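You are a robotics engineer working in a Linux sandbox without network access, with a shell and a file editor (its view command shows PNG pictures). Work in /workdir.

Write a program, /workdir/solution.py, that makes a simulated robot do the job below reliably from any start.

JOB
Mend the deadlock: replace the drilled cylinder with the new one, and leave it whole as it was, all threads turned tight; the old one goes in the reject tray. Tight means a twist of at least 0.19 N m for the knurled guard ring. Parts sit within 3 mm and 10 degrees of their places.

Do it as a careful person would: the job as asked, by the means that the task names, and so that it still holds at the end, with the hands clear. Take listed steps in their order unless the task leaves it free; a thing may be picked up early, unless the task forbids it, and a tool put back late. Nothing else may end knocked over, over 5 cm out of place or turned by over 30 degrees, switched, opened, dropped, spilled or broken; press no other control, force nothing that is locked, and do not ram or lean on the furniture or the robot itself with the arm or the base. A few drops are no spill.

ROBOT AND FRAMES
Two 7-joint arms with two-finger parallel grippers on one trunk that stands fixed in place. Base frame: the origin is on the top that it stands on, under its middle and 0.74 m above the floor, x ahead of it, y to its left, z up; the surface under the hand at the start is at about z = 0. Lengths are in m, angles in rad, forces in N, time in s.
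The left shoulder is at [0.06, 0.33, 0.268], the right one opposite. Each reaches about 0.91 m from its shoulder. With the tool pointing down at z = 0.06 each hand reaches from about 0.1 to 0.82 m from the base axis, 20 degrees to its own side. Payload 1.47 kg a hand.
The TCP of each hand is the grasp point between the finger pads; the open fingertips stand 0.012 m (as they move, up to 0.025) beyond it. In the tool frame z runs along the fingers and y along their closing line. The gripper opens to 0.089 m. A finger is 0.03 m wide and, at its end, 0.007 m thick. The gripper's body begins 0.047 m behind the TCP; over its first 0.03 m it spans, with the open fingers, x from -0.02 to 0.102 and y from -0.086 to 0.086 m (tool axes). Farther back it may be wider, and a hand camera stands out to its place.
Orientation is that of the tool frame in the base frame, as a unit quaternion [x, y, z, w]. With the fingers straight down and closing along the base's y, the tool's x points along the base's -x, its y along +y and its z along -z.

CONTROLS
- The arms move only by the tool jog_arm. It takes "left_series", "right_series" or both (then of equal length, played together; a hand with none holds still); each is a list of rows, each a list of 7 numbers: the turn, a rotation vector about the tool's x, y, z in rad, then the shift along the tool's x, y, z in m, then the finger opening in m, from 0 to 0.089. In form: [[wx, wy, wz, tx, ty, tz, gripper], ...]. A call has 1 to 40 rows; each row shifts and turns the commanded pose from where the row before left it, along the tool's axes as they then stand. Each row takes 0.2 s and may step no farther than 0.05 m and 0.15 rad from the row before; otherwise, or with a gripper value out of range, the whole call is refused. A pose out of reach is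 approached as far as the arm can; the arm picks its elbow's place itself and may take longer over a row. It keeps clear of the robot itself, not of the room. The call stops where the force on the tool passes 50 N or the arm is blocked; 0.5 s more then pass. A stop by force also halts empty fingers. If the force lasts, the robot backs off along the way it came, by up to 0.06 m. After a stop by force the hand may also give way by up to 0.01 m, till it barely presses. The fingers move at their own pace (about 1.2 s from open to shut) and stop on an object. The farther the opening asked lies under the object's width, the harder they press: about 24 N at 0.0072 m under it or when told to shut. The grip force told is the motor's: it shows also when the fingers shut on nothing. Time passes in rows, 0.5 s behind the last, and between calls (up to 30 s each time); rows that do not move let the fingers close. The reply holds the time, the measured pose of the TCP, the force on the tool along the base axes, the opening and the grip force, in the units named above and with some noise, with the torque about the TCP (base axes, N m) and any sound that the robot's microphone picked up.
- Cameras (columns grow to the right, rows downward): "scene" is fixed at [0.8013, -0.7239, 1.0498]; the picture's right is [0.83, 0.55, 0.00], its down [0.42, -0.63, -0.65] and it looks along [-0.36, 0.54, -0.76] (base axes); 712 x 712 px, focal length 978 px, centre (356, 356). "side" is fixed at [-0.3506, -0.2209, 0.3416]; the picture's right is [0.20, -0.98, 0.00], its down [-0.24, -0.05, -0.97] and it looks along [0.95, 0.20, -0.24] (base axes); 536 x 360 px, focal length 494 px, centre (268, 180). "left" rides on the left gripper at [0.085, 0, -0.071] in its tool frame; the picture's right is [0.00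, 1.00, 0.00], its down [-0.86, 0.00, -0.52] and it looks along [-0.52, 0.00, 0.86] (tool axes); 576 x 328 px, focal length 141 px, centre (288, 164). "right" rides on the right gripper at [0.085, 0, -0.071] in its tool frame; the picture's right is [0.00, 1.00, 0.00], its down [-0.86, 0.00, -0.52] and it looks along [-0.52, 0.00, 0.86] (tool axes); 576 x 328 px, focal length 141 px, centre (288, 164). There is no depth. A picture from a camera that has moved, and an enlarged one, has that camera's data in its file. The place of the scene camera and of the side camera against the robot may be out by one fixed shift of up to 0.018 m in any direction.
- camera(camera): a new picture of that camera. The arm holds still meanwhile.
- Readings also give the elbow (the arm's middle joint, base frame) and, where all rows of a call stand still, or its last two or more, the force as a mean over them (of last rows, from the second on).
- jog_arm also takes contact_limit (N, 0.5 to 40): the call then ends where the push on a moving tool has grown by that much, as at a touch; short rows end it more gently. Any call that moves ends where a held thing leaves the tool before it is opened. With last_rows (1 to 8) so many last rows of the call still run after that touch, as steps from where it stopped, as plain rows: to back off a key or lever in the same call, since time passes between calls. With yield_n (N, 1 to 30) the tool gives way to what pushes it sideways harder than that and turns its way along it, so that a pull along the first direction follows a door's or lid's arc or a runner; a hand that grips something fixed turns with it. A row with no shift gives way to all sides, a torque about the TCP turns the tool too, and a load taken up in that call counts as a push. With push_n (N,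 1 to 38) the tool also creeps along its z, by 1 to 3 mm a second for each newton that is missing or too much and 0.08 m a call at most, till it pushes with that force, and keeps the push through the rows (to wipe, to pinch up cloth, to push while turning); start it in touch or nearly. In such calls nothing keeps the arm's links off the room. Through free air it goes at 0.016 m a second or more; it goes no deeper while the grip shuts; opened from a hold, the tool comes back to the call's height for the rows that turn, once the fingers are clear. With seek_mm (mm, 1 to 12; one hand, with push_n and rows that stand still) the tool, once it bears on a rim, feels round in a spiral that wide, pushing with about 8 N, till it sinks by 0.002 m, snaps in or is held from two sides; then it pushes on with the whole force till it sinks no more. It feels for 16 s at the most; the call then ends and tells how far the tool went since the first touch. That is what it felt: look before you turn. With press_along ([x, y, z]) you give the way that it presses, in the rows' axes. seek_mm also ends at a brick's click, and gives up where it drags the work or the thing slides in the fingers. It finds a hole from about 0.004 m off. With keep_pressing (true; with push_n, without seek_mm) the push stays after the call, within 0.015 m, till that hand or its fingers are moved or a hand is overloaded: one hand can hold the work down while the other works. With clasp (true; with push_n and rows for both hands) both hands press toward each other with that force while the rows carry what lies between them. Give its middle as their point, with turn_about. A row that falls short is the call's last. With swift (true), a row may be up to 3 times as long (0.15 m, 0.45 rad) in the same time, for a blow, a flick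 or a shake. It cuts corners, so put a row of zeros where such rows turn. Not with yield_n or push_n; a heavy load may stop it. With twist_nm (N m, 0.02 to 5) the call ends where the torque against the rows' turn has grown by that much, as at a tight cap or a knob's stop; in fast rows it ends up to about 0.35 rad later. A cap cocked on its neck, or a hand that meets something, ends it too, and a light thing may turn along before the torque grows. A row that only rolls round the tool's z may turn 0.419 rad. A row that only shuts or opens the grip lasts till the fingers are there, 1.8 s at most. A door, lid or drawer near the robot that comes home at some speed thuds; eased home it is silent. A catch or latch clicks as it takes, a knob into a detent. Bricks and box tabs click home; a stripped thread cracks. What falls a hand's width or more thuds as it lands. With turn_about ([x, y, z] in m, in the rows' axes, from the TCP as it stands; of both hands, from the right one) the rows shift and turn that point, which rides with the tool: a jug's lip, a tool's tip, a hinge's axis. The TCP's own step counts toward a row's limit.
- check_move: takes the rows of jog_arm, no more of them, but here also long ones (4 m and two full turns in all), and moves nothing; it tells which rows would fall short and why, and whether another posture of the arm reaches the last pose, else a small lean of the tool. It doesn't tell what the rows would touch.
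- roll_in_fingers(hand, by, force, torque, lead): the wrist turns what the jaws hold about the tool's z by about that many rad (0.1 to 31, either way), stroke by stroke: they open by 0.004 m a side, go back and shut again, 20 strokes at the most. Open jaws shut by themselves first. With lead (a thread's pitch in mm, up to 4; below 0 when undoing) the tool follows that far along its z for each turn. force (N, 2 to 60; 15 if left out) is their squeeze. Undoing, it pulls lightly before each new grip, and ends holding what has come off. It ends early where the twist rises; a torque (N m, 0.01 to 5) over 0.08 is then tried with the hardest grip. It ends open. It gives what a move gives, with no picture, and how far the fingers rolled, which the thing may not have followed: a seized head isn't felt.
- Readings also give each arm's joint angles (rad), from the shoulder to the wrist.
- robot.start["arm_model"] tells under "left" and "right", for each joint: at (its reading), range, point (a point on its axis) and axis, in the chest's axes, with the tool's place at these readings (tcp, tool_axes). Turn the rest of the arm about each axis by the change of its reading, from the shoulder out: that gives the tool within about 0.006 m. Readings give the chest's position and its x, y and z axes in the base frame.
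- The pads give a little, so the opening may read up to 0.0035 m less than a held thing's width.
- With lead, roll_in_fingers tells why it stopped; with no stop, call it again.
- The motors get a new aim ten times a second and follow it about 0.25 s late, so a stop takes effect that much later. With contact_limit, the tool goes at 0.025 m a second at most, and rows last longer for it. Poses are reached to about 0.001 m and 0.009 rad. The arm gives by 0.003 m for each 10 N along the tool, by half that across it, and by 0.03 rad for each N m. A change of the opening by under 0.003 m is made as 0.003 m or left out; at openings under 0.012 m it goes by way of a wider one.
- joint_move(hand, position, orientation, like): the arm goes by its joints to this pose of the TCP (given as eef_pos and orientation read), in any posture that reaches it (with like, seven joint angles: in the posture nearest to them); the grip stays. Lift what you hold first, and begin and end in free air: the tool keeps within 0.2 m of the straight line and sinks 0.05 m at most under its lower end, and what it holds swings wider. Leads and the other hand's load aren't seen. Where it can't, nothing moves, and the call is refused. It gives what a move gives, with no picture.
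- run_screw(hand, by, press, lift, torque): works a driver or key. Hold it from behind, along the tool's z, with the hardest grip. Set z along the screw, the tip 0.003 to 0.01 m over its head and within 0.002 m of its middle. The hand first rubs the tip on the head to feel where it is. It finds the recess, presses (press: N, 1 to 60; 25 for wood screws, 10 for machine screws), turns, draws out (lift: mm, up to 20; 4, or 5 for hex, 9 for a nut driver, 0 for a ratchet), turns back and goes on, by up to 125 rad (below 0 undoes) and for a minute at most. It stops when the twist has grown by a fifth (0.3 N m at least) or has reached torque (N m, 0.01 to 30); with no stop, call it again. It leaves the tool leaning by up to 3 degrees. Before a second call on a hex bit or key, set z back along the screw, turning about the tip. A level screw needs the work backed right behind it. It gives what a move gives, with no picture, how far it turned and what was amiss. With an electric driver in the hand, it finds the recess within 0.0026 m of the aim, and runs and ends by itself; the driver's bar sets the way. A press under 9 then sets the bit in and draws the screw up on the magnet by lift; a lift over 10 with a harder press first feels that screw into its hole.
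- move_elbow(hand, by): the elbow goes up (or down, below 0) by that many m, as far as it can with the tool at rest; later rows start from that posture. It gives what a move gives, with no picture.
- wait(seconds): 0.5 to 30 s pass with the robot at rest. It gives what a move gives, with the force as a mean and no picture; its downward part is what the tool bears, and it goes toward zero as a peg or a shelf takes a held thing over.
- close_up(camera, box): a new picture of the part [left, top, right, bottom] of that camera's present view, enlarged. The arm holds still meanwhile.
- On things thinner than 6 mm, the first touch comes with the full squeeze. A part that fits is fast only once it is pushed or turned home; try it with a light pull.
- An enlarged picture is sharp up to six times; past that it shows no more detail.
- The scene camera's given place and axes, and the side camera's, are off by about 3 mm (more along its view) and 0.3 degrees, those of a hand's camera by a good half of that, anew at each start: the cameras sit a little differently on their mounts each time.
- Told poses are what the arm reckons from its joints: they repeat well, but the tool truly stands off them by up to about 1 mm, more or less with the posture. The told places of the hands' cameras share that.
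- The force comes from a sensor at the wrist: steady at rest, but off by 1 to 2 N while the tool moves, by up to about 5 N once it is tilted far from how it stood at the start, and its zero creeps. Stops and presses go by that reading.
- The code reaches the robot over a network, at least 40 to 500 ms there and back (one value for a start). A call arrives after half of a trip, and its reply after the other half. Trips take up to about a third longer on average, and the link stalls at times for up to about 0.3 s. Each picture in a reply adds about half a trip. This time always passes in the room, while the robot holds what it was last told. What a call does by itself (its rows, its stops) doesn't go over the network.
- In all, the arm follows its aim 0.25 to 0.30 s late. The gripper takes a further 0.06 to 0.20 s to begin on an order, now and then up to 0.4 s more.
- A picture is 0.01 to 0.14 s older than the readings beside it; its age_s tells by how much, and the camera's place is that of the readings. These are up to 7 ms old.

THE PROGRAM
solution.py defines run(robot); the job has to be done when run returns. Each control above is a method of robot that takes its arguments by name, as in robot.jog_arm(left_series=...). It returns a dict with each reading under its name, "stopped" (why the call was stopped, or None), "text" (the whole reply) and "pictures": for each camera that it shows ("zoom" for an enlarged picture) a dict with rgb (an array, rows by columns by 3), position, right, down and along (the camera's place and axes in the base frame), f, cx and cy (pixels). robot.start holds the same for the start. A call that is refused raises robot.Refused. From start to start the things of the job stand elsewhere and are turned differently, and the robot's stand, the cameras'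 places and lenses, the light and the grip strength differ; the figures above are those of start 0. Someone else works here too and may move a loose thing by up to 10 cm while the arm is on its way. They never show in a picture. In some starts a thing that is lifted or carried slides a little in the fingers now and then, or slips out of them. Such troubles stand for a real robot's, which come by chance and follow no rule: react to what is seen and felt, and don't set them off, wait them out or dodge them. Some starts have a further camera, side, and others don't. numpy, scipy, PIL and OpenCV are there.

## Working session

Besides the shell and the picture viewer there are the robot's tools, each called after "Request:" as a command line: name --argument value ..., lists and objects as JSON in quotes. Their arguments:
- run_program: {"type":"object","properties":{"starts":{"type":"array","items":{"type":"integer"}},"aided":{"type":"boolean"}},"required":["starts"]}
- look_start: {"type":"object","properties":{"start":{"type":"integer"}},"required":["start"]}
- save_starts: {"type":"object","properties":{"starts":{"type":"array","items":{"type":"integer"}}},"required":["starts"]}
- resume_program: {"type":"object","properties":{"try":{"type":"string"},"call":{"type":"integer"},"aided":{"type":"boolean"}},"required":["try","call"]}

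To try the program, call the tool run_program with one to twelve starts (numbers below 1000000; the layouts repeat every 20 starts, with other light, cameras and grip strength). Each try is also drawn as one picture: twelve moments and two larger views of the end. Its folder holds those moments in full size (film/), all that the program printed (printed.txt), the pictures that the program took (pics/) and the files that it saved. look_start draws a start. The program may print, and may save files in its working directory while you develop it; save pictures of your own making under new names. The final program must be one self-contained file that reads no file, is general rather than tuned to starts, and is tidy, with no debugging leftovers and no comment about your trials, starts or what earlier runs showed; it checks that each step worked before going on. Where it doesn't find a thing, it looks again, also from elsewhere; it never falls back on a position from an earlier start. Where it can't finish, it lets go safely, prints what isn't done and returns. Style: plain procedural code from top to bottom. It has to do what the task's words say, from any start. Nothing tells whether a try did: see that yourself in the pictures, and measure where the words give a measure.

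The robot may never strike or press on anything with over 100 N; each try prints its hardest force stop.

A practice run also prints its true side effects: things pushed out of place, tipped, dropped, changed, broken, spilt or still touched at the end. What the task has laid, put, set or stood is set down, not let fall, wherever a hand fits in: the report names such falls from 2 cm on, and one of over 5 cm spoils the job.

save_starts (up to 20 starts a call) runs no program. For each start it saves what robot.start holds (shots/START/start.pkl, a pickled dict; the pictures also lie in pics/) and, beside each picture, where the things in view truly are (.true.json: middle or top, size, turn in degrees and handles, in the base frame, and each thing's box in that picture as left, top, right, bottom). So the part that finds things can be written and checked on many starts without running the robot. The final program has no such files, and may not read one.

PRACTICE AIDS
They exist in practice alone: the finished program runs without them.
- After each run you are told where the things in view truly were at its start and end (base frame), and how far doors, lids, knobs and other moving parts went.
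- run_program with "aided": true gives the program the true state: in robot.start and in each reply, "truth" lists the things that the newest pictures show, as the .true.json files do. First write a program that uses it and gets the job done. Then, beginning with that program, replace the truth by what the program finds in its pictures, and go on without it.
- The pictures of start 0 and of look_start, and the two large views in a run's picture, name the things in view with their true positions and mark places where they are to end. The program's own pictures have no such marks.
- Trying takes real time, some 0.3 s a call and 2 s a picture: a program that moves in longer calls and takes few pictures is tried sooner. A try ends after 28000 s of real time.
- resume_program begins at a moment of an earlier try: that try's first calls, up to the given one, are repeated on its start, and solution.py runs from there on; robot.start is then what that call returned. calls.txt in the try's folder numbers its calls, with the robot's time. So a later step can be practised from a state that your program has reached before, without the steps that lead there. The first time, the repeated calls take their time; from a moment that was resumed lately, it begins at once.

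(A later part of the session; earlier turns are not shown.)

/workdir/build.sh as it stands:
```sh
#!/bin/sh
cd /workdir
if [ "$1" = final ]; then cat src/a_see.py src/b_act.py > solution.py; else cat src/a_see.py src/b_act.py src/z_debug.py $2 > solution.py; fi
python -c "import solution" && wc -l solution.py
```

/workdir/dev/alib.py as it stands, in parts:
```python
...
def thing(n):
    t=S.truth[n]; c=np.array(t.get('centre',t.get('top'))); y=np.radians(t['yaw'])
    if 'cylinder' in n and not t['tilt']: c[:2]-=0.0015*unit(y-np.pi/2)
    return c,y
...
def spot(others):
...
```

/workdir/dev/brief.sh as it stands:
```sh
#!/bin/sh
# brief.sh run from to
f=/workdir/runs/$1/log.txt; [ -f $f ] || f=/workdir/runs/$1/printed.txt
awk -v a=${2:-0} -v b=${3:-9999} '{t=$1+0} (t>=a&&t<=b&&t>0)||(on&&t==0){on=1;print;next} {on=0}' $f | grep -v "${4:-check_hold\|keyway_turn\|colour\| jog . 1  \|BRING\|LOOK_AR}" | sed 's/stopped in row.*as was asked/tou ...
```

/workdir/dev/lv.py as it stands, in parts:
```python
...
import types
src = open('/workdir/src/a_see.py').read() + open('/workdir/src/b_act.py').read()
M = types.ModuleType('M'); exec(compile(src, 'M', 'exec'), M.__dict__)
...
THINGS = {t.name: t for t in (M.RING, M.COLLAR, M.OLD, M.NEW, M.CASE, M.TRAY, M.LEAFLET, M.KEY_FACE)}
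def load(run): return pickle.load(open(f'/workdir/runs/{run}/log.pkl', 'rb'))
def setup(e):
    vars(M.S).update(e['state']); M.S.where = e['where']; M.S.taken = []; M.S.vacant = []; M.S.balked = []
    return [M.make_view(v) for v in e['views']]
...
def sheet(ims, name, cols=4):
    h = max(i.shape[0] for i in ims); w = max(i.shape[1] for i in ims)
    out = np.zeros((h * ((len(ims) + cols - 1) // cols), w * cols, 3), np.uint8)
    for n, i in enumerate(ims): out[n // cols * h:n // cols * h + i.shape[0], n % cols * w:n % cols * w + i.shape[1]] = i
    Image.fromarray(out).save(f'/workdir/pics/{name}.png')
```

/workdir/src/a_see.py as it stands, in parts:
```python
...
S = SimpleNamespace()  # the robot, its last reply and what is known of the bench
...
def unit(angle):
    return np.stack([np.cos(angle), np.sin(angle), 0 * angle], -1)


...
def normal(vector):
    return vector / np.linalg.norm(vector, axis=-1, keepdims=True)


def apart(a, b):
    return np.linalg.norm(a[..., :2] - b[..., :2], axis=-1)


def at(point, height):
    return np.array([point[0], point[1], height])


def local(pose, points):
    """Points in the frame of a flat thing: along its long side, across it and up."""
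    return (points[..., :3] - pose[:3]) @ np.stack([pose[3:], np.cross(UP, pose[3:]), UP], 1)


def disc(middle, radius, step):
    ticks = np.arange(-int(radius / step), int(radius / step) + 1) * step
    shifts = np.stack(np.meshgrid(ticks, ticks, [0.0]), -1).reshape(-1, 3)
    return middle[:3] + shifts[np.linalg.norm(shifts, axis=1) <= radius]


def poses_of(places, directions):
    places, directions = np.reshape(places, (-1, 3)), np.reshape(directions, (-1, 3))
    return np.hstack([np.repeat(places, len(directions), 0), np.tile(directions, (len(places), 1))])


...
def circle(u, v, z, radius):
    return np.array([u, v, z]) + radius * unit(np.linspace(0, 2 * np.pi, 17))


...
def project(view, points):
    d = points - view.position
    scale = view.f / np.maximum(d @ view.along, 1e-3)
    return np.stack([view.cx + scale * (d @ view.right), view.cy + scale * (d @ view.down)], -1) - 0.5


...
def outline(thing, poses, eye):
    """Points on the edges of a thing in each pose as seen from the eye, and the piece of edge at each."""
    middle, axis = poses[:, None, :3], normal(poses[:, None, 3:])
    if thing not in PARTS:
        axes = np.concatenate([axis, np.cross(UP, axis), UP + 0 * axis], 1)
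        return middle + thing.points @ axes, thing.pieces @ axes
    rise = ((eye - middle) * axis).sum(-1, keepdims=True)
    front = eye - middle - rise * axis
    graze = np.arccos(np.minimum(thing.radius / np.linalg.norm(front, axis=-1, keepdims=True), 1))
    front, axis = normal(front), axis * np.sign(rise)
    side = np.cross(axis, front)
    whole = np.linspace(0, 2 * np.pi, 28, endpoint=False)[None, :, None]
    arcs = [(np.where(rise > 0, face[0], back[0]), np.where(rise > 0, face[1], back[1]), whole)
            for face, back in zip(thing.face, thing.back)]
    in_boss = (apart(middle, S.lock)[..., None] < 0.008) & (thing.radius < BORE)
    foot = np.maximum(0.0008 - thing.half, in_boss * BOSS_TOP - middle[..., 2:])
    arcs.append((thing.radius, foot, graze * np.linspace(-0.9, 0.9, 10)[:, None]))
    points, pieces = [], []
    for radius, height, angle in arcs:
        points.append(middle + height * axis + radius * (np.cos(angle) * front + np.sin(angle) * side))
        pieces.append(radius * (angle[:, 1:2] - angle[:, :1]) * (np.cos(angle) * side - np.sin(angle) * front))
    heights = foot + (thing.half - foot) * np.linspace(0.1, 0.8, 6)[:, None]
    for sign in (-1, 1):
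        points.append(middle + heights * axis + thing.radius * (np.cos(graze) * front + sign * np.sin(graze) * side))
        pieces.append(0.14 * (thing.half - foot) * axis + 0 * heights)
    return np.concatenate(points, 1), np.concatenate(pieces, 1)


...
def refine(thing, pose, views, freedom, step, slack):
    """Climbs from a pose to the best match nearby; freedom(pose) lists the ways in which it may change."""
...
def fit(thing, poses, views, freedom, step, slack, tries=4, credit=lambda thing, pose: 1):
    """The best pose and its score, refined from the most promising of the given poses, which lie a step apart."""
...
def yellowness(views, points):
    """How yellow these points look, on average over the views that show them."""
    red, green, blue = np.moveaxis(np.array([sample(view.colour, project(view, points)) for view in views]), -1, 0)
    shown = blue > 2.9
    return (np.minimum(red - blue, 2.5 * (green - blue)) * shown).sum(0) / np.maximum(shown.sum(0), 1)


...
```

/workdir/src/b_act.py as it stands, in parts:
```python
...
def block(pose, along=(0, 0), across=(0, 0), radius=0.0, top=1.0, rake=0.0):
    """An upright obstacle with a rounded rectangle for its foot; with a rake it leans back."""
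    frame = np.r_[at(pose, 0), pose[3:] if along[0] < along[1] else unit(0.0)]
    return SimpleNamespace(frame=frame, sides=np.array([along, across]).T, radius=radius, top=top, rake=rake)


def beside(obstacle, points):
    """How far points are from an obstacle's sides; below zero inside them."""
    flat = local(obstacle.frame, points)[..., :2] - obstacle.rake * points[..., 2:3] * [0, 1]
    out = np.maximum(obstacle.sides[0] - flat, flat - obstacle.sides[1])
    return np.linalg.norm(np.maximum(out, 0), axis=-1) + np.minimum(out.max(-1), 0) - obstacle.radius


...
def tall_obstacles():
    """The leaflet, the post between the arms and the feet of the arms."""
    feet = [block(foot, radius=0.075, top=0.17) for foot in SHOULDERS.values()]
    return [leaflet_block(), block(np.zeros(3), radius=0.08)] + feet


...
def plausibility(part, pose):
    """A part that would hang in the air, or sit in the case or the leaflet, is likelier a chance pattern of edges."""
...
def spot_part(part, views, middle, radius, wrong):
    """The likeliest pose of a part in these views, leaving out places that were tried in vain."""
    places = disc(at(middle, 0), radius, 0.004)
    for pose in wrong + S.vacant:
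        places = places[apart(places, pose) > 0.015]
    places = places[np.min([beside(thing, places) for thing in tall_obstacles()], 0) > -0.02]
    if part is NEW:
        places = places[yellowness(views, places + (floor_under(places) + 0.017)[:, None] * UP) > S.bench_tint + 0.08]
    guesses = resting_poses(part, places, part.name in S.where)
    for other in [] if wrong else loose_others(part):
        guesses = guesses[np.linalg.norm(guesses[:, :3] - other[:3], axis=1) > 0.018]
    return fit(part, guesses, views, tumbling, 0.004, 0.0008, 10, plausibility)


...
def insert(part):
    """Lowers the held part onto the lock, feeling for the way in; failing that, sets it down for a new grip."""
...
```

View /workdir/pics/a.png

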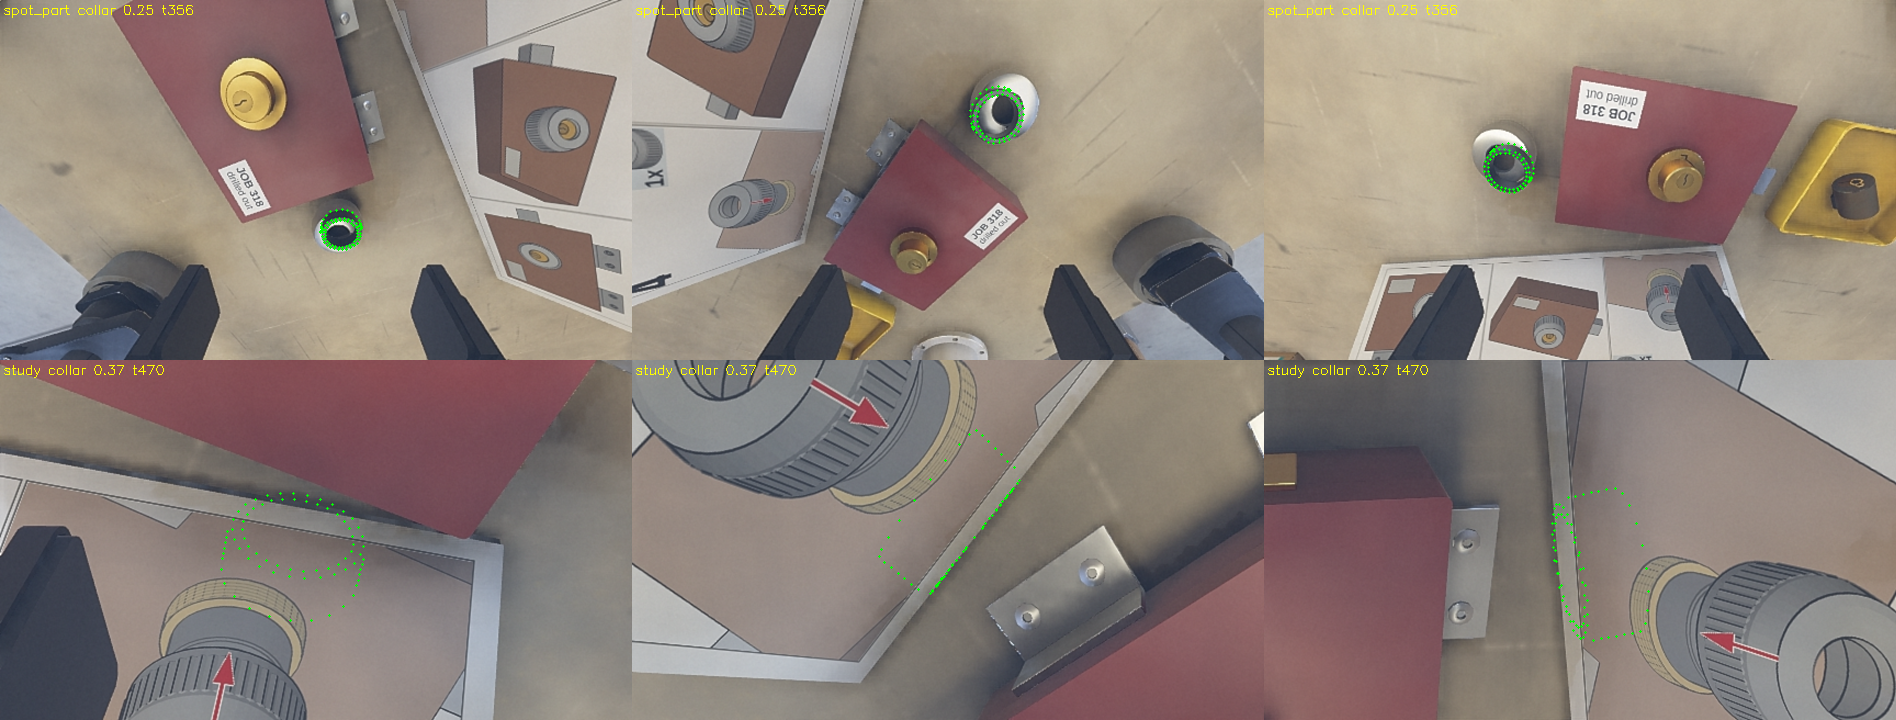

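```bash
cd /workdir; cat > /tmp/t10.py <<'E'
import sys,glob,os,pickle; sys.path.insert(0,'/workdir/dev')
import lv, numpy as np
M=lv.M
N={'guard ring': 'knurled guard ring', 'collar': 'hardened steel collar'}
_o=M.outline; K=[None]
def outline(thing,poses,eye):
    pts,pcs=_o(thing,poses,eye)
    if K[0] and thing in M.PARTS:
        c=np.abs((M.normal(eye-poses[:,:3])*M.normal(poses[:,3:])).sum(1))
        n=28*len(thing.face); pcs[:,:n]*=np.minimum(1,K[0][0]+K[0][1]*c)[:,None,None]
    return pts,pcs
M.outline=outline
rows=[]
for f in sorted(glob.glob('/workdir/runs/01[2456]*/log.pkl')):
    run=f.split('/')[-2]; L=lv.load(run); seen=[]
    for e in L:
        if e['who']=='study' and e['pose'] is not None and e['score']>0.25:
            t=e['truth'].get(N.get(e['name'],e['name']))
            if not t: continue
            p=e['pose']; err=np.linalg.norm(p[:3]-t['centre'])
            if any(np.linalg.norm(p[:3]-q)<0.01 for q in seen): continue
            seen.append(p[:3])
            if abs(p[5])>0.9: continue
            v=lv.setup(e); part=lv.THINGS[e['name']]; sc=[]
            for k in (None,(0.2,2),(0.1,1.5)):
                K[0]=k; q,s=M.refine(part,p,v,M.tumbling,0.001,0.0004); sc.append(s*M.plausibility(part,q))
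            rows.append((sc,err<0.008,run,round(e['t']),e['name'][:8],'err %.0f'%(err*1000)))
for ok in (True,False):
    R=sorted([r for r in rows if r[1]==ok],key=lambda r:r[0][0],reverse=not ok)
    print(ok,len(R),np.round(np.mean([r[0] for r in R],0),3))
    for r in R[:16]: print(np.round(r[0],2),*r[1:])
E
timeout 560 python /tmp/t10.py
```

```text
True 95 [0.514 0.51  0.513]
[0.32 0.34 0.35] True 015_start22 194 drilled  err 4
[0.38 0.4  0.41] True 012_start31 201 guard ri err 1
[0.38 0.37 0.37] True 015_start31 336 new cyli err 3
[0.38 0.47 0.48] True 016_start28 391 new cyli err 2
[0.4 0.4 0.4] True 014_start23 229 new cyli err 1
[0.4  0.41 0.42] True 016_start28 337 new cyli err 2
[0.41 0.4  0.41] True 015_start24 406 new cyli err 4
[0.41 0.41 0.42] True 014_start28 88 new cyli err 4
[0.41 0.4  0.4 ] True 014_start28 303 new cyli err 4
[0.42 0.46 0.48] True 012_start23 158 new cyli err 6
[0.42 0.43 0.44] True 016_start37 178 drilled  err 3
[0.44 0.43 0.43] True 015_start24 228 new cyli err 4
[0.44 0.43 0.44] True 015_start24 362 new cyli err 4
[0.44 0.41 0.4 ] True 016_start38 189 drilled  err 4
[0.44 0.41 0.43] True 015_start31 282 new cyli err 4
[0.45 0.44 0.44] True 014_start28 388 new cyli err 4
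False 38 [0.225 0.186 0.17 ]
[0.37 0.37 0.37] False 015_start22 600 drilled  err 355
[0.35 0.34 0.33] False 015_start32 300 new cyli err 215
[0.34 0.25 0.22] False 016_start26 122 new cyli err 338
[0.33 0.32 0.31] False 015_start22 677 drilled  err 79
[0.33 0.3  0.31] False 016_start26 92 new cyli err 432
[0.33 0.25 0.25] False 016_start38 237 drilled  err 189
[0.32 0.31 0.3 ] False 015_start22 178 drilled  err 134
[0.31 0.22 0.16] False 014_start31 1056 guard ri err 8197
[0.31 0.25 0.21] False 014_start31 490 guard ri err 7950
[0.31 0.29 0.28] False 014_start23 183 new cyli err 154
[0.31 0.23 0.21] False 015_start22 709 drilled  err 142
[0.3  0.22 0.19] False 012_start37 406 collar err 97
[0.29 0.21 0.21] False 016_start26 48 new cyli err 341
[0.29 0.21 0.16] False 015_start22 800 drilled  err 59
[0.28 0.22 0.16] False 014_start31 1095 guard ri err 8139
[0.27 0.24 0.25] False 016_start38 250 drilled  err 151
```

```bash
cd /workdir; python - <<'E'
p='src/a_see.py'; s=open(p).read()
a='''    front = eye - middle - rise * axis
'''
assert s.count(a)==1
s=s.replace(a,a+'''    openness = np.minimum(0.1 + 1.5 * np.abs(rise) / np.linalg.norm(eye - middle, axis=-1, keepdims=True), 1)
''')
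a='''        pieces.append(radius * (angle[:, 1:2] - angle[:, :1]) * (np.cos(angle) * side - np.sin(angle) * front))
'''
assert s.count(a)==1
s=s.replace(a,'''        length = radius * (angle[:, 1:2] - angle[:, :1]) * (openness if angle is whole else 1)
        pieces.append(length * (np.cos(angle) * side - np.sin(angle) * front))
''')
a='''    """Points on the edges of a thing in each pose as seen from the eye, and the piece of edge at each."""
'''
s=s.replace(a,'''    """Points on the edges of a thing in each pose as seen from the eye, and the piece of edge at each.

    A rim seen edge-on counts for little, since any straight edge would match it.
    """
''')
open(p,'w').write(s)
E
dev/brief.sh 016_start26 0 160 keyway_t | cut -c1-170;  for r in runs/01[156]*; do n=$(basename $r); echo $n $(dev/brief.sh $n 0 30 | grep -m1 "spot_part new" | cut -c1-140); done
```

```text
 17.0 fit find_lock lock s=0.58 [ 352.7 -281.9 0. ] dir -44.9 tilt 90.0 
 17.0 fit find_leaflet leaflet s=0.48 [436.2 -90.6 0. ] dir -45.5 tilt 90.0 ERR [ -67.8 -65.6 -133. ] yaw -46.0 tilt 0
 17.0 fit spot_tray reject tray s=0.47 [ 210.6 -144.7 0. ] dir 137.1 tilt 90.0 ERR [ 1.6 0.3 -15. ] yaw -45.0 tilt 0
 17.0 fit spot_part new cylinder s=0.32 [ 219.8 -207.1 24.4] dir 12.9 tilt 13.6 ERR [-290.4 177.4 4.4] yaw -8.0 tilt 0
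 26.8 fit calibrate guard ring s=0.73 [ 355.4 -279.8 60. ] dir 0.0 tilt 0.0 ERR [1.4 3.2 1. ] yaw -45.0 tilt 0
 31.3 fit calibrate guard ring s=0.71 [ 355.6 -284.2 59.7] dir 0.0 tilt 0.0 ERR [ 1.6 -1.2 0.7] yaw -45.0 tilt 0
 35.6 fit calibrate guard ring s=0.67 [ 351.5 -282.6 59.6] dir 0.0 tilt 0.0 ERR [-2.5 0.4 0.6] yaw -45.0 tilt 0
 35.6 calibrate [ 354.2 -282.2 0. ] -44.87 cam [-1.1 -2.4 0.8] tint 0.18
 35.6 LOOK_AROUND [ 219.8 -207.1 24.4] 0.04
 37.0 jog l 1 [446.1 12.5 360.2] F [0.0, 0.0, -0.5] Tz 0.01 w 0.0888 0.1 q [0.0, 1.496, -2.299] 
 38.0 jog r 1 [ 351.6 -281.8 120.3] F [0.3, 0.2, 0.3] Tz -0.01 w 0.0888 0.1 q [0.267, 0.803, 1.895] 
 48.1 fit study new cylinder s=0.29 [ 221.5 -203.7 21.4] dir 43.3 tilt 96.5 ERR [-288.7 180.8 1.4] yaw -8.0 tilt 0
 48.1 LOOK_AROUND [ 219.8 -207.1 24.4] 0.14
 53.2 jog r 1 [ 249.5 -177.6 181. ] F [0.2, 0.5, 0.1] Tz 0.0 w 0.0888 0.0 q [-0.262, 1.148, -1.864] 
 61.6 fit spot_part new cylinder s=0.36 [ 222.6 -203.9 18.2] dir 44.6 tilt 93.5 ERR [-287.6 180.6 -1.8] yaw -8.0 tilt 0
 61.6 LOOK_AROUND [ 222.6 -203.9 18.2] 0.04
 75.1 fit study new cylinder s=0.33 [ 222.3 -204.2 19.7] dir 43.7 tilt 95.0 ERR [-287.9 180.3 -0.3] yaw -8.0 tilt 0
 75.1 fit spot_part new cylinder s=0.36 [ 149.2 -130.6 18.2] dir 45.9 tilt 93.5 ERR [-361. 253.9 -1.8] yaw -8.0 tilt 0
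 75.1 LOOK_AROUND [ 149.2 -130.6 18.2] 0.04
 91.5 fit study new cylinder s=0.33 [ 152.9 -142.9 23.7] dir 135.0 tilt 100.6 ERR [-357.3 241.6 3.7] yaw -8.0 tilt 0
 91.5 LOOK_AROUND [ 219.8 -207.1 24.4] 0.24
 105.8 fit spot_part new cylinder s=0.38 [ 267.4 -147.1 18.8] dir 131.0 tilt 92.9 ERR [-242.8 237.4 -1.2] yaw -8.0 tilt 0
 105.8 LOOK_AROUND [ 267.4 -147.1 18.8] 0.04
 122.0 fit study new cylinder s=0.34 [ 266.9 -150.9 22.3] dir 44.8 tilt 69.9 ERR [-243.3 233.6 2.3] yaw -8.0 tilt 0
 122.0 fit spot_part new cylinder s=0.37 [ 159.9 -133.7 11.9] dir 43.2 tilt 92.3 ERR [-350.3 250.8 -8.1] yaw -8.0 tilt 0
 122.0 LOOK_AROUND [ 159.9 -133.7 11.9] 0.04
 137.2 fit study new cylinder s=0.35 [ 152.3 -142.7 22.5] dir 135.0 tilt 96.5 ERR [-357.9 241.9 2.5] yaw -8.0 tilt 0
 137.2 LOOK_AROUND [ 354.2 -282.2 0. ] 0.36
 154.7 fit spot_part new cylinder s=0.59 [ 510.9 -383. 20.5] dir -159.4 tilt 1.6 ERR [0.7 1.5 0.5] yaw -8.0 tilt 0
 154.7 plan_grip [ 510.9 -383. 50.5] wrist -2.10 lean 0.00 cost 0
011_start0 16.1 fit spot_part new cylinder s=0.49 [ 478.8 -180.6 14.6] dir -34.6 tilt 4.1 ERR [ 0.3 -0.3 -5.4] yaw -101.0 tilt 0
011_start1 15.7 fit spot_part new cylinder s=0.64 [ 359.2 -372.5 27.2] dir 114.5 tilt 1.9 ERR [-2.1 2.2 7.2] yaw 28.0 tilt 0
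011_start10 14.9 fit spot_part new cylinder s=0.53 [169. 63.3 18.7] dir 143.2 tilt 8.0 ERR [ 0.5 -2.8 -1.3] yaw 87.0 tilt 0
011_start12 13.1 fit spot_part new cylinder s=0.45 [118.9 75. 18.1] dir 180.0 tilt 2.0 ERR [ 0.4 -1.7 -1.9] yaw 102.0 tilt 0
011_start13 14.6 fit spot_part new cylinder s=0.62 [183. -35.2 24.7] dir 0.0 tilt 0.0 ERR [0.5 1.9 4.7] yaw -95.0 tilt 0
011_start15 14.9 fit spot_part new cylinder s=0.54 [193.7 20.4 24.7] dir 133.7 tilt 2.0 ERR [2.9 1.5 4.7] yaw 52.0 tilt 0
011_start16 15.7 fit spot_part new cylinder s=0.58 [ 419. -269.1 18.2] dir -87.6 tilt 3.0 ERR [-0.5 0.5 -1.8] yaw 21.0 tilt 0
011_start18 14.2 fit spot_part new cylinder s=0.62 [242.1 41.5 20.2] dir 115.2 tilt 1.8 ERR [0.6 1.4 0.2] yaw 85.0 tilt 0
011_start19 17.3 fit spot_part new cylinder s=0.63 [122.4 144.7 23.4] dir -22.6 tilt 4.2 ERR [ 0.4 -0.5 3.4] yaw 39.0 tilt 0
011_start4 12.5 fit spot_part new cylinder s=0.57 [ 258.6 -423. 17.3] dir -53.4 tilt 4.7 ERR [-0.2 0.3 -2.7] yaw -148.0 tilt 0
011_start7 15.0 fit spot_part new cylinder s=0.51 [ 381.7 -372.8 26.5] dir -163.0 tilt 1.9 ERR [0.2 2.2 6.5] yaw 89.0 tilt 0
011_start9 19.2 fit spot_part new cylinder s=0.41 [ 566.3 -344.1 16.4] dir -147.8 tilt 8.5 ERR [ 1. -1.4 -3.6] yaw 28.0 tilt 0
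015_start20 19.5 fit spot_part new cylinder s=0.61 [ 478.5 -182.3 14.9] dir -10.8 tilt 2.9 ERR [ 0. -2. -5.1] yaw -101.0 tilt 0
015_start21 17.2 fit spot_part new cylinder s=0.63 [ 360.3 -372.5 25.1] dir -90.0 tilt 1.5 ERR [-1. 2.2 5.1] yaw 28.0 tilt 0
015_start22 16.0 fit spot_part new cylinder s=0.57 [ 359. -337.2 26.1] dir 91.2 tilt 23.5 ERR [-1.5 -5.6 6.1] yaw -19.0 tilt 0
015_start24 15.9 fit spot_part new cylinder s=0.60 [ 259.2 -419.8 23. ] dir -40.9 tilt 4.0 ERR [0.4 3.5 3. ] yaw -148.0 tilt 0
015_start25 17.1 fit spot_part new cylinder s=0.59 [ 367.1 -398.9 26.7] dir -119.2 tilt 3.0 ERR [-2.7 4.6 6.7] yaw 172.0 tilt 0
015_start27 17.7 fit spot_part new cylinder s=0.31 [ 390.9 -393.5 9.7] dir 109.4 tilt 38.5 ERR [ 9.4 -18.5 -10.3] yaw 89.0 tilt 0
015_start30 17.0 fit spot_part new cylinder s=0.60 [168.3 65.5 18.1] dir 178.4 tilt 4.3 ERR [-0.2 -0.6 -1.9] yaw 87.0 tilt 0
015_start31 18.3 fit spot_part new cylinder s=0.54 [163.2 -37.9 27.1] dir -166.8 tilt 2.4 ERR [2.6 3.5 7.1] yaw 106.0 tilt 0
015_start32 15.7 fit spot_part new cylinder s=0.41 [118.5 76. 17.8] dir 180.0 tilt 1.4 ERR [-0. -0.7 -2.2] yaw 102.0 tilt 0
015_start33 16.2 fit spot_part new cylinder s=0.58 [182.8 -35.9 27.1] dir 43.7 tilt 2.3 ERR [0.4 1.2 7.1] yaw -95.0 tilt 0
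015_start34 15.4 fit spot_part new cylinder s=0.64 [224.1 -43.1 22.9] dir 148.0 tilt 1.7 ERR [-1.1 1.4 2.9] yaw -5.0 tilt 0
015_start38 17.9 fit spot_part new cylinder s=0.61 [242.5 43.9 27.3] dir 122.0 tilt 3.4 ERR [1. 3.8 7.3] yaw 85.0 tilt 0
016_start22 16.3 fit spot_part new cylinder s=0.56 [ 363.2 -331.7 24.1] dir 165.6 tilt 12.8 ERR [ 2.7 -0.1 4.1] yaw -19.0 tilt 0
016_start23 14.5 fit spot_part new cylinder s=0.58 [ 433.7 -313.6 21.3] dir 148.0 tilt 1.0 ERR [-0.2 1.2 1.3] yaw -38.0 tilt 0
016_start26 17.0 fit spot_part new cylinder s=0.32 [ 219.8 -207.1 24.4] dir 12.9 tilt 13.6 ERR [-290.4 177.4 4.4] yaw -8.0 tilt 0
016_start28 13.6 fit spot_part new cylinder s=0.56 [ 432.4 -520.8 23.7] dir 180.0 tilt 0.9 ERR [-0.9 4.4 3.7] yaw -61.0 tilt 0
016_start29 16.1 fit spot_part new cylinder s=0.53 [ 563.9 -342. 20.2] dir -149.0 tilt 1.1 ERR [-1.4 0.7 0.2] yaw 28.0 tilt 0
016_start31 18.0 fit spot_part new cylinder s=0.54 [163.4 -37.7 27.3] dir -148.0 tilt 2.8 ERR [2.9 3.7 7.3] yaw 106.0 tilt 0
016_start33 17.2 fit spot_part new cylinder s=0.63 [182.9 -35.8 27.1] dir 45.0 tilt 2.1 ERR [0.4 1.4 7.1] yaw -95.0 tilt 0
016_start34 15.4 fit spot_part new cylinder s=0.67 [223.8 -43.4 22.4] dir 110.5 tilt 1.6 ERR [-1.3 1.1 2.4] yaw -5.0 tilt 0
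016_start35 18.2 fit spot_part new cylinder s=0.54 [191.2 22.8 26.1] dir -135.0 tilt 1.3 ERR [0.4 3.9 6.1] yaw 52.0 tilt 0
016_start37 16.1 fit spot_part new cylinder s=0.59 [194.1 -8.3 23.4] dir 135.0 tilt 0.6 ERR [1.6 0.9 3.4] yaw 96.0 tilt 0
016_start38 16.9 fit spot_part new cylinder s=0.65 [242.4 44.1 27.4] dir 121.3 tilt 2.7 ERR [0.9 4. 7.4] yaw 85.0 tilt 0
016_start39 17.6 fit spot_part new cylinder s=0.62 [121.1 145.7 21. ] dir -35.6 tilt 5.5 ERR [-1. 0.5 1. ] yaw 39.0 tilt 0
```

```bash
cd /workdir; cat > /tmp/t11.py <<'E'
import sys,glob; sys.path.insert(0,'/workdir/dev')
import lv, numpy as np, cv2
np.set_printoptions(precision=2,suppress=True)
M=lv.M; S=M.S; ims=[]
for f in sorted(glob.glob('/workdir/runs/01[156]*/log.pkl')):
    run=f.split('/')[-2]; L=lv.load(run)
    e=[x for x in L if x['who']=='spot_part'][0]; v=lv.setup(e); c=np.array(e['truth']['new cylinder']['centre'])
    pl=M.disc(M.at(c,0),0.006,0.002); y=M.yellowness(v,pl+0.017*M.UP)-S.bench_tint; y2=M.yellowness(v,pl+0.03*M.UP)-S.bench_tint
    p,s=M.fit(M.NEW,M.poses_of(pl+0.02*M.UP,M.UP),v,M.tumbling,0.004,0.0008,3,M.plausibility)
    ring=M.yellowness(v,M.at(c,0)+0.05*M.unit(np.arange(0,6.28,.3)))
    print(run,'y %.2f %.2f'%(np.median(y),y.max()),'y2 %.2f'%np.median(y2),'tint %.2f local %.2f'%(S.bench_tint,np.median(ring)),'score %.2f'%s,'logged %.2f'%e['score'],np.array([M.yellowness([w],c[None])[0] for w in v])-S.bench_tint)
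    if run in('016_start26','015_start27'):
        for k in range(3):
            im=np.ascontiguousarray(e['views'][k]['rgb']); q=M.project(v[k],c); cv2.circle(im,(int(q[0]),int(q[1])),16,(0,255,0),1); ims.append(im)
lv.sheet(ims,'a',3)
E
python /tmp/t11.py
```

```text
011_start0 y 0.16 0.18 y2 0.19 tint 0.23 local 0.23 score 0.49 logged 0.49 [ 0.29  0.36 -0.17]
011_start1 y 0.27 0.31 y2 0.22 tint 0.23 local 0.24 score 0.64 logged 0.64 [0.36 0.18 0.18]
011_start10 y 0.35 0.39 y2 0.40 tint 0.25 local 0.28 score 0.53 logged 0.53 [0.33 0.35 0.43]
011_start12 y 0.36 0.39 y2 0.37 tint 0.18 local 0.21 score 0.45 logged 0.45 [ 0.4   0.37 -0.18]
011_start13 y 0.38 0.42 y2 0.43 tint 0.22 local 0.27 score 0.62 logged 0.62 [0.36 0.39 0.46]
011_start15 y 0.24 0.26 y2 0.26 tint 0.18 local 0.18 score 0.54 logged 0.54 [0.19 0.17 0.36]
011_start16 y 0.33 0.37 y2 0.37 tint 0.18 local 0.18 score 0.58 logged 0.58 [0.33 0.4  0.29]
011_start18 y 0.38 0.41 y2 0.41 tint 0.06 local 0.10 score 0.62 logged 0.62 [0.39 0.29 0.48]
011_start19 y 0.24 0.28 y2 0.25 tint 0.23 local 0.26 score 0.63 logged 0.63 [0.32 0.37 0.09]
011_start4 y 0.35 0.37 y2 0.37 tint 0.18 local 0.20 score 0.57 logged 0.57 [0.47 0.3  0.32]
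011_start7 y 0.39 0.43 y2 0.44 tint 0.08 local 0.08 score 0.51 logged 0.51 [0.49 0.41 0.34]
011_start9 y 0.25 0.28 y2 0.29 tint 0.18 local 0.19 score 0.41 logged 0.41 [ 0.27 -0.18  0.26]
015_start20 y 0.25 0.33 y2 0.29 tint 0.20 local 0.22 score 0.62 logged 0.61 [0.34 0.39 0.13]
015_start21 y 0.12 0.22 y2 0.06 tint 0.28 local 0.28 score 0.63 logged 0.63 [0.11 0.04 0.07]
015_start22 y 0.38 0.39 y2 0.41 tint 0.11 local 0.15 score 0.56 logged 0.57 [0.49 0.3  0.36]
015_start24 y 0.27 0.32 y2 0.31 tint 0.22 local 0.24 score 0.60 logged 0.60 [0.26 0.3  0.32]
015_start25 y 0.30 0.33 y2 0.29 tint 0.15 local 0.17 score 0.59 logged 0.59 [0.47 0.18 0.27]
015_start27 y 0.33 0.35 y2 0.37 tint 0.15 local 0.17 score 0.25 logged 0.31 [0.37 0.38 0.26]
015_start30 y 0.25 0.31 y2 0.29 tint 0.21 local 0.23 score 0.60 logged 0.60 [0.28 0.33 0.2 ]
015_start31 y 0.36 0.40 y2 0.40 tint 0.21 local 0.23 score 0.54 logged 0.54 [0.35 0.4  0.37]
015_start32 y 0.28 0.34 y2 0.36 tint 0.06 local 0.10 score 0.41 logged 0.41 [ 0.28  0.34 -0.06]
015_start33 y 0.38 0.43 y2 0.44 tint 0.15 local 0.20 score 0.58 logged 0.58 [0.39 0.38 0.43]
015_start34 y 0.27 0.34 y2 0.32 tint 0.22 local 0.25 score 0.64 logged 0.64 [0.38 0.11 0.35]
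015_start38 y 0.36 0.39 y2 0.40 tint 0.15 local 0.18 score 0.33 logged 0.61 [0.38 0.26 0.46]
016_start22 y 0.38 0.41 y2 0.42 tint 0.11 local 0.15 score 0.56 logged 0.56 [0.5  0.31 0.37]
016_start23 y 0.25 0.30 y2 0.26 tint 0.13 local 0.13 score 0.58 logged 0.58 [ 0.4  -0.04  0.37]
016_start26 y 0.28 0.31 y2 0.30 tint 0.18 local 0.19 score 0.46 logged 0.32 [0.37 0.11 0.35]
016_start28 y 0.35 0.39 y2 0.40 tint 0.11 local 0.13 score 0.56 logged 0.56 [-0.11  0.38  0.38]
016_start29 y 0.33 0.35 y2 0.31 tint 0.24 local 0.25 score 0.53 logged 0.53 [0.33 0.44 0.3 ]
016_start31 y 0.36 0.40 y2 0.40 tint 0.21 local 0.23 score 0.54 logged 0.54 [0.34 0.4  0.38]
016_start33 y 0.39 0.44 y2 0.44 tint 0.15 local 0.19 score 0.63 logged 0.63 [0.39 0.39 0.45]
016_start34 y 0.27 0.34 y2 0.32 tint 0.22 local 0.25 score 0.67 logged 0.67 [0.38 0.1  0.35]
016_start35 y 0.35 0.37 y2 0.37 tint 0.13 local 0.15 score 0.54 logged 0.54 [0.32 0.29 0.44]
016_start37 y 0.26 0.29 y2 0.28 tint 0.17 local 0.18 score 0.59 logged 0.59 [0.24 0.18 0.39]
016_start38 y 0.37 0.41 y2 0.41 tint 0.14 local 0.18 score 0.65 logged 0.65 [0.39 0.28 0.46]
016_start39 y 0.30 0.33 y2 0.32 tint 0.18 local 0.19 score 0.62 logged 0.62 [0.36 0.35 0.28]
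```

View /workdir/pics/a.png

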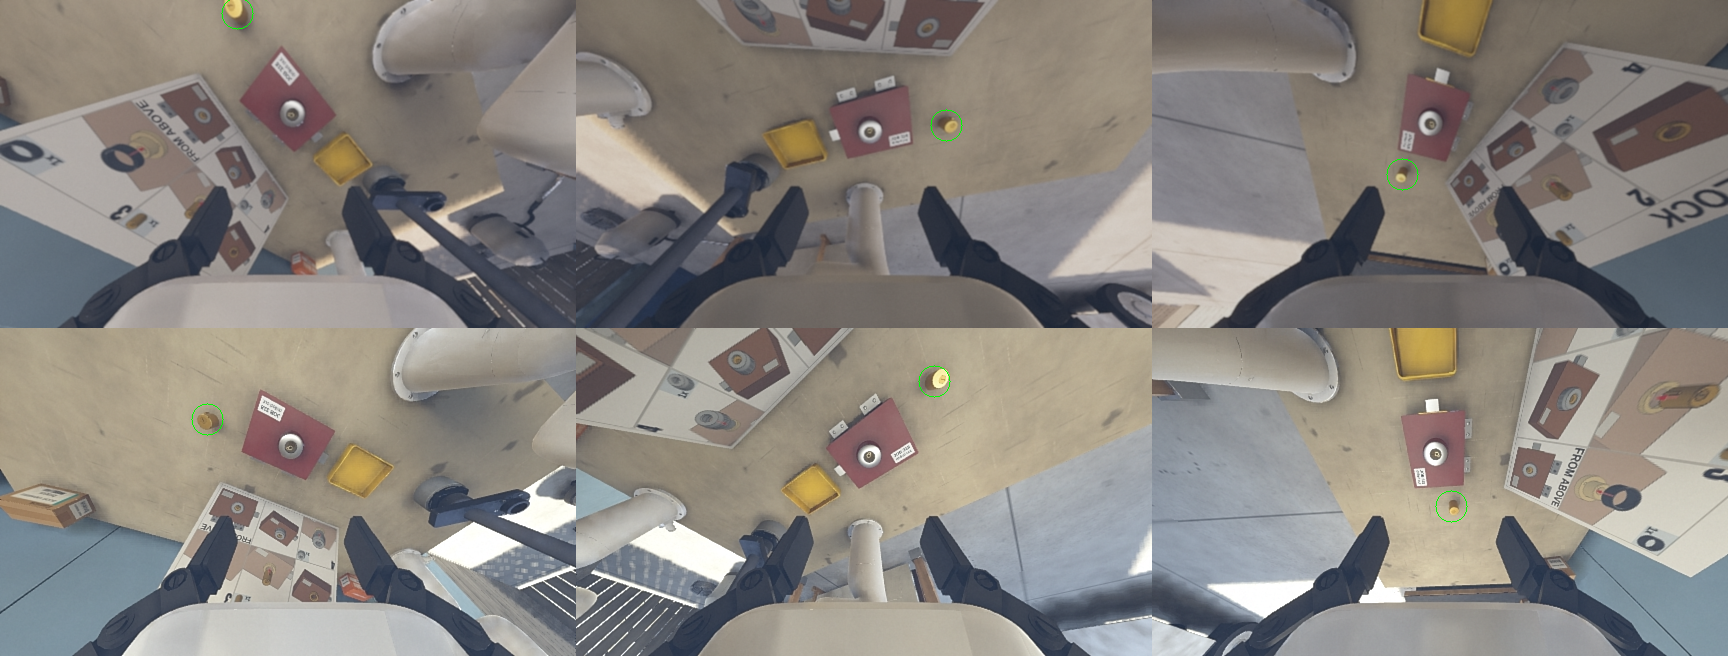

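```bash
cd /workdir; cat > /tmp/t12.py <<'E'
import sys,glob,pickle; sys.path.insert(0,'/workdir/dev')
import lv, numpy as np
M=lv.M; S=M.S
N={'guard ring': 'knurled guard ring', 'collar': 'hardened steel collar'}
cases=[]
for f in sorted(glob.glob('/workdir/runs/01[12456]*/log.pkl')):
    run=f.split('/')[-2]; L=lv.load(run); last=None; seen=[]
    for e in L:
        if e['who']!='spot_part' or e['t']==0: continue
        key=e['views'][0]['position'].tobytes()
        if key==last: continue
        last=key
        t=e['truth'].get(N.get(e['name'],e['name']))
        if not t: continue
        c=np.array(t['centre']); mid=np.mean([v['position'] for v in e['views']],0); rad=(mid[2]-0.071-0.095)/0.62
        if e['t']<21: mid=e['state']['lock'][:3]; rad=0.36
        if M.apart(c,mid)>rad or c[2]<-0.01: continue
        if sum(np.linalg.norm(c-q)<0.005 for q in seen)>1: continue
        seen.append(c)
        cases.append(dict(run=run,t=e['t'],name=e['name'],c=c,mid=mid,rad=rad,state=e['state'],where=e['where'],views=e['views'],tilt=t['tilt']))
print(len(cases)); pickle.dump(cases,open('/tmp/spot.pkl','wb'))
E
python /tmp/t12.py; ls -la /tmp/spot.pkl
cat > /tmp/t13.py <<'E'
import sys,pickle,time; sys.path.insert(0,'/workdir/dev')
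import lv, numpy as np, cv2
cv2.setNumThreads(1)
M=lv.M; S=M.S
for a,b in eval(sys.argv[1]):
    assert a in lv.src,a; lv.src=lv.src.replace(a,b)
import types
M=types.ModuleType('M'); exec(compile(lv.src,'M','exec'),M.__dict__); lv.M=M; S=M.S
T={p.name:p for p in M.PARTS}
bad=[];t0=time.time();n=0;sc=[]
for e in pickle.load(open('/tmp/spot.pkl','rb')):
    v=lv.setup(e); p,s=M.spot_part(T[e['name']],v,e['mid'],e['rad'],[]); n+=1
    if p is None or np.linalg.norm(p[:3]-e['c'])>0.014 or s<0.25: bad.append('%s t%.0f %s r%.2f tilt%d s%.2f true %s got %s'%(e['run'],e['t'],e['name'][:6],e['rad'],e['tilt'],s,np.round(M.local(S.lock,e['c'])*1000),None if p is None else np.round(M.local(S.lock,p)*1000)))
    else: sc.append(s)
print(sys.argv[1][:200],'\nbad',len(bad),'of',n,'%.0f s'%(time.time()-t0),'mean %.3f'%np.mean(sc)); print('\n'.join(bad))
E
export OMP_NUM_THREADS=1; (timeout 570 python /tmp/t13.py "[]" > /tmp/o1 2>&1 &  timeout 570 python /tmp/t13.py "[('< 2.1 * step','< (3.6 if tries > 6 else 2.1) * step')]" > /tmp/o2 2>&1; wait); cat /tmp/o1 /tmp/o2
```

```text
208
-rw-r--r-- 1 agent agent 354049940 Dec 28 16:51 /tmp/spot.pkl
```

```bash
cd /workdir; python - <<'E'
import pickle,collections,numpy as np
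C=pickle.load(open('/tmp/spot.pkl','rb'))
print(collections.Counter((c['name'],round(c['rad'],2)) for c in C))
import os; os.makedirs('/tmp/spot',exist_ok=True)
for i,c in enumerate(C): pickle.dump(c,open('/tmp/spot/%03d.pkl'%i,'wb'))
E
rm /tmp/spot.pkl; sed -i "s|for e in pickle.load(open('/tmp/spot.pkl','rb')):|import glob\nfor f in sorted(glob.glob('/tmp/spot/*.pkl')):\n    e=pickle.load(open(f,'rb'))|" /tmp/t13.py; grep -h "spot_part" runs/016*/log.txt | sed 's/.*fit spot_part//; s/s=.* n=/n=/' | sort | uniq | awk 'NR%6==0'; free -m
```

```text
Counter({('new cylinder', 0.36): 61, ('new cylinder', np.float64(0.14)): 48, ('guard ring', np.float64(0.14)): 35, ('collar', np.float64(0.14)): 18, ('drilled cylinder', np.float64(0.14)): 18, ('new cylinder', np.float64(0.13)): 11, ('new cylinder', np.float64(0.24)): 3, ('drilled cylinder', np.float64(0.13)): 3, ('drilled cylinder', np.float64(0.24)): 3, ('guard ring', np.float64(0.13)): 2, ('collar', np.float64(0.13)): 2, ('guard ring', np.float64(0.15)): 1, ('collar', np.float64(0.15)): 1, ('guard ring', np.float64(0.24)): 1, ('collar', np.float64(0.24)): 1})
 collar n=34691 5.0s
 drilled cylinder n=34245 6.8s
 drilled cylinder n=34605 2.9s
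 guard ring n=178952 12.6s
 guard ring n=69354 6.5s
 new cylinder n=10035 4.5s
 new cylinder n=1264 7.3s
 new cylinder n=1323 5.3s
 new cylinder n=864 2.4s
               total        used        free      shared  buff/cache   available
Mem:            3984         399        3166          13         650        3585
Swap:              0           0           0
```

```bash
cd /workdir; export OMP_NUM_THREADS=1 OPENBLAS_NUM_THREADS=1; python /tmp/t13.py "[]" > /tmp/o1 2>&1 &  python /tmp/t13.py "[('< 2.1 * step','< (3.6 if tries > 6 else 2.1) * step')]" > /tmp/o2 2>&1; wait; cat /tmp/o1 /tmp/o2
```

```text
Still running in the background as job /tmp/bash_jobs.1000/6e45935267af (pid 6532).
```

```bash
cat /tmp/o1 /tmp/o2
```

```text
[] 
bad 12 of 208 848 s mean 0.587
014_start22 t150 guard  r0.14 tilt26 s0.61 true [-37. -47. 118.] got [ -10. -153.   14.]
014_start24 t369 guard  r0.14 tilt112 s0.59 true [178. -33.  31.] got [178.   0.  15.]
014_start31 t212 guard  r0.14 tilt180 s0.62 true [ 145. -122.   15.] got [ 100. -152.   16.]
014_start37 t252 collar r0.14 tilt180 s0.69 true [  -6. -111.    8.] got [ -21. -171.   10.]
015_start22 t206 drille r0.24 tilt90 s0.49 true [-123.   26.   14.] got [-3. -1. 61.]
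015_start22 t770 drille r0.14 tilt90 s0.38 true [-191.    9.   47.] got [-85.  -0.  14.]
015_start22 t812 drille r0.24 tilt90 s0.44 true [-191.    9.   47.] got [-198.    1.   15.]
015_start27 t18 new cy r0.36 tilt0 s0.31 true [186. -46.  20.] got [-153.  -45.   19.]
015_start32 t164 drille r0.14 tilt90 s0.48 true [-59.  20.  58.] got [ 4. -6. 46.]
016_start26 t17 new cy r0.36 tilt0 s0.35 true [184.  36.  20.] got [-157.   34.   15.]
016_start28 t520 guard  r0.14 tilt0 s0.56 true [176.   3.  61.] got [201.  30.  15.]
016_start34 t347 guard  r0.14 tilt180 s0.60 true [ 36. 173.  74.] got [106. 182.  14.]
[('< 2.1 * step','< (3.6 if tries > 6 else 2.1) * step')] 
bad 14 of 208 861 s mean 0.587
011_start4 t236 new cy r0.14 tilt90 s0.47 true [ 49. -88.  16.] got [-0.  1. 53.]
012_start26 t16 new cy r0.36 tilt0 s0.30 true [184.  36.  20.] got [-163.  -40.   30.]
014_start22 t150 guard  r0.14 tilt26 s0.61 true [-37. -47. 118.] got [ -10. -153.   14.]
014_start24 t369 guard  r0.14 tilt112 s0.59 true [178. -33.  31.] got [178.   0.  15.]
014_start31 t212 guard  r0.14 tilt180 s0.62 true [ 145. -122.   15.] got [ 101. -152.   16.]
014_start37 t252 collar r0.14 tilt180 s0.69 true [  -6. -111.    8.] got [ -21. -171.   10.]
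015_start22 t206 drille r0.24 tilt90 s0.48 true [-123.   26.   14.] got [-0. -0. 56.]
015_start22 t770 drille r0.14 tilt90 s0.38 true [-191.    9.   47.] got [-85.  -0.  14.]
015_start22 t812 drille r0.24 tilt90 s0.44 true [-191.    9.   47.] got [-198.    1.   15.]
015_start27 t18 new cy r0.36 tilt0 s0.32 true [186. -46.  20.] got [-161.  -44.   16.]
015_start32 t164 drille r0.14 tilt90 s0.48 true [-59.  20.  58.] got [ 4. -6. 46.]
016_start26 t17 new cy r0.36 tilt0 s0.31 true [184.  36.  20.] got [-149.  -43.   24.]
016_start28 t520 guard  r0.14 tilt0 s0.56 true [176.   3.  61.] got [200.  30.  15.]
016_start34 t347 guard  r0.14 tilt180 s0.60 true [ 36. 173.  74.] got [106. 182.  14.]
```

```bash
cd /workdir; python - <<'E'
p='src/b_act.py'; s=open(p).read()
a='''    places = places[np.min([beside(thing, places) for thing in tall_obstacles()], 0) > -0.02]
'''
assert s.count(a)==1
s=s.replace(a,'''    ruled_out = tall_obstacles() + ([] if part.name in S.where else [block(S.tray, radius=0.115)])
    places = places[np.min([beside(thing, places) for thing in ruled_out], 0) > -0.02]
''')
open(p,'w').write(s)
E
sed "s|    v=lv.setup(e);|    if e['t']>21: continue\n    v=lv.setup(e);|; s|'mean %.3f'%np.mean(sc)|np.round(sorted(sc)[:6],2)|" /tmp/t13.py > /tmp/t14.py; timeout 570 python /tmp/t14.py "[]"; grep -n "def spot_part" -A 18 src/b_act.py
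```

```text
[] 
bad 1 of 60 135 s [0.39 0.41 0.41 0.44 0.45 0.46]
015_start27 t18 new cy r0.36 tilt0 s0.32 true [186. -46.  20.] got [204. -54.  26.]
502:def spot_part(part, views, middle, radius, wrong):
503-    """The likeliest pose of a part in these views, leaving out places that were tried in vain."""
504-    places = disc(at(middle, 0), radius, 0.004)
505-    for pose in wrong + S.vacant:
506-        places = places[apart(places, pose) > 0.015]
507-    ruled_out = tall_obstacles() + ([] if part.name in S.where else [block(S.tray, radius=0.115)])
508-    places = places[np.min([beside(thing, places) for thing in ruled_out], 0) > -0.02]
509-    if part is NEW:
510-        places = places[yellowness(views, places + (floor_under(places) + 0.017)[:, None] * UP) > S.bench_tint + 0.08]
511-    guesses = resting_poses(part, places, part.name in S.where)
512-    for other in [] if wrong else loose_others(part):
513-        guesses = guesses[np.linalg.norm(guesses[:, :3] - other[:3], axis=1) > 0.018]
514-    return fit(part, guesses, views, tumbling, 0.004, 0.0008, 10, plausibility)
515-
516-
517-def glance(part, goal):
518-    """One close look from where the grip would begin; True if the part stands upright about where it was expected."""
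519-    guess = S.where[part.name]
520-    point, yaw, lean, hindrance = plan_grip(part, guess, goal)
```

```bash
cd /workdir; ./build.sh final; awk 'length>120' solution.py | wc -l; grep -n "truth\|open(\|pickle" solution.py; cp solution.py /tmp/final_a.py
```

```text
1190 solution.py
0
```

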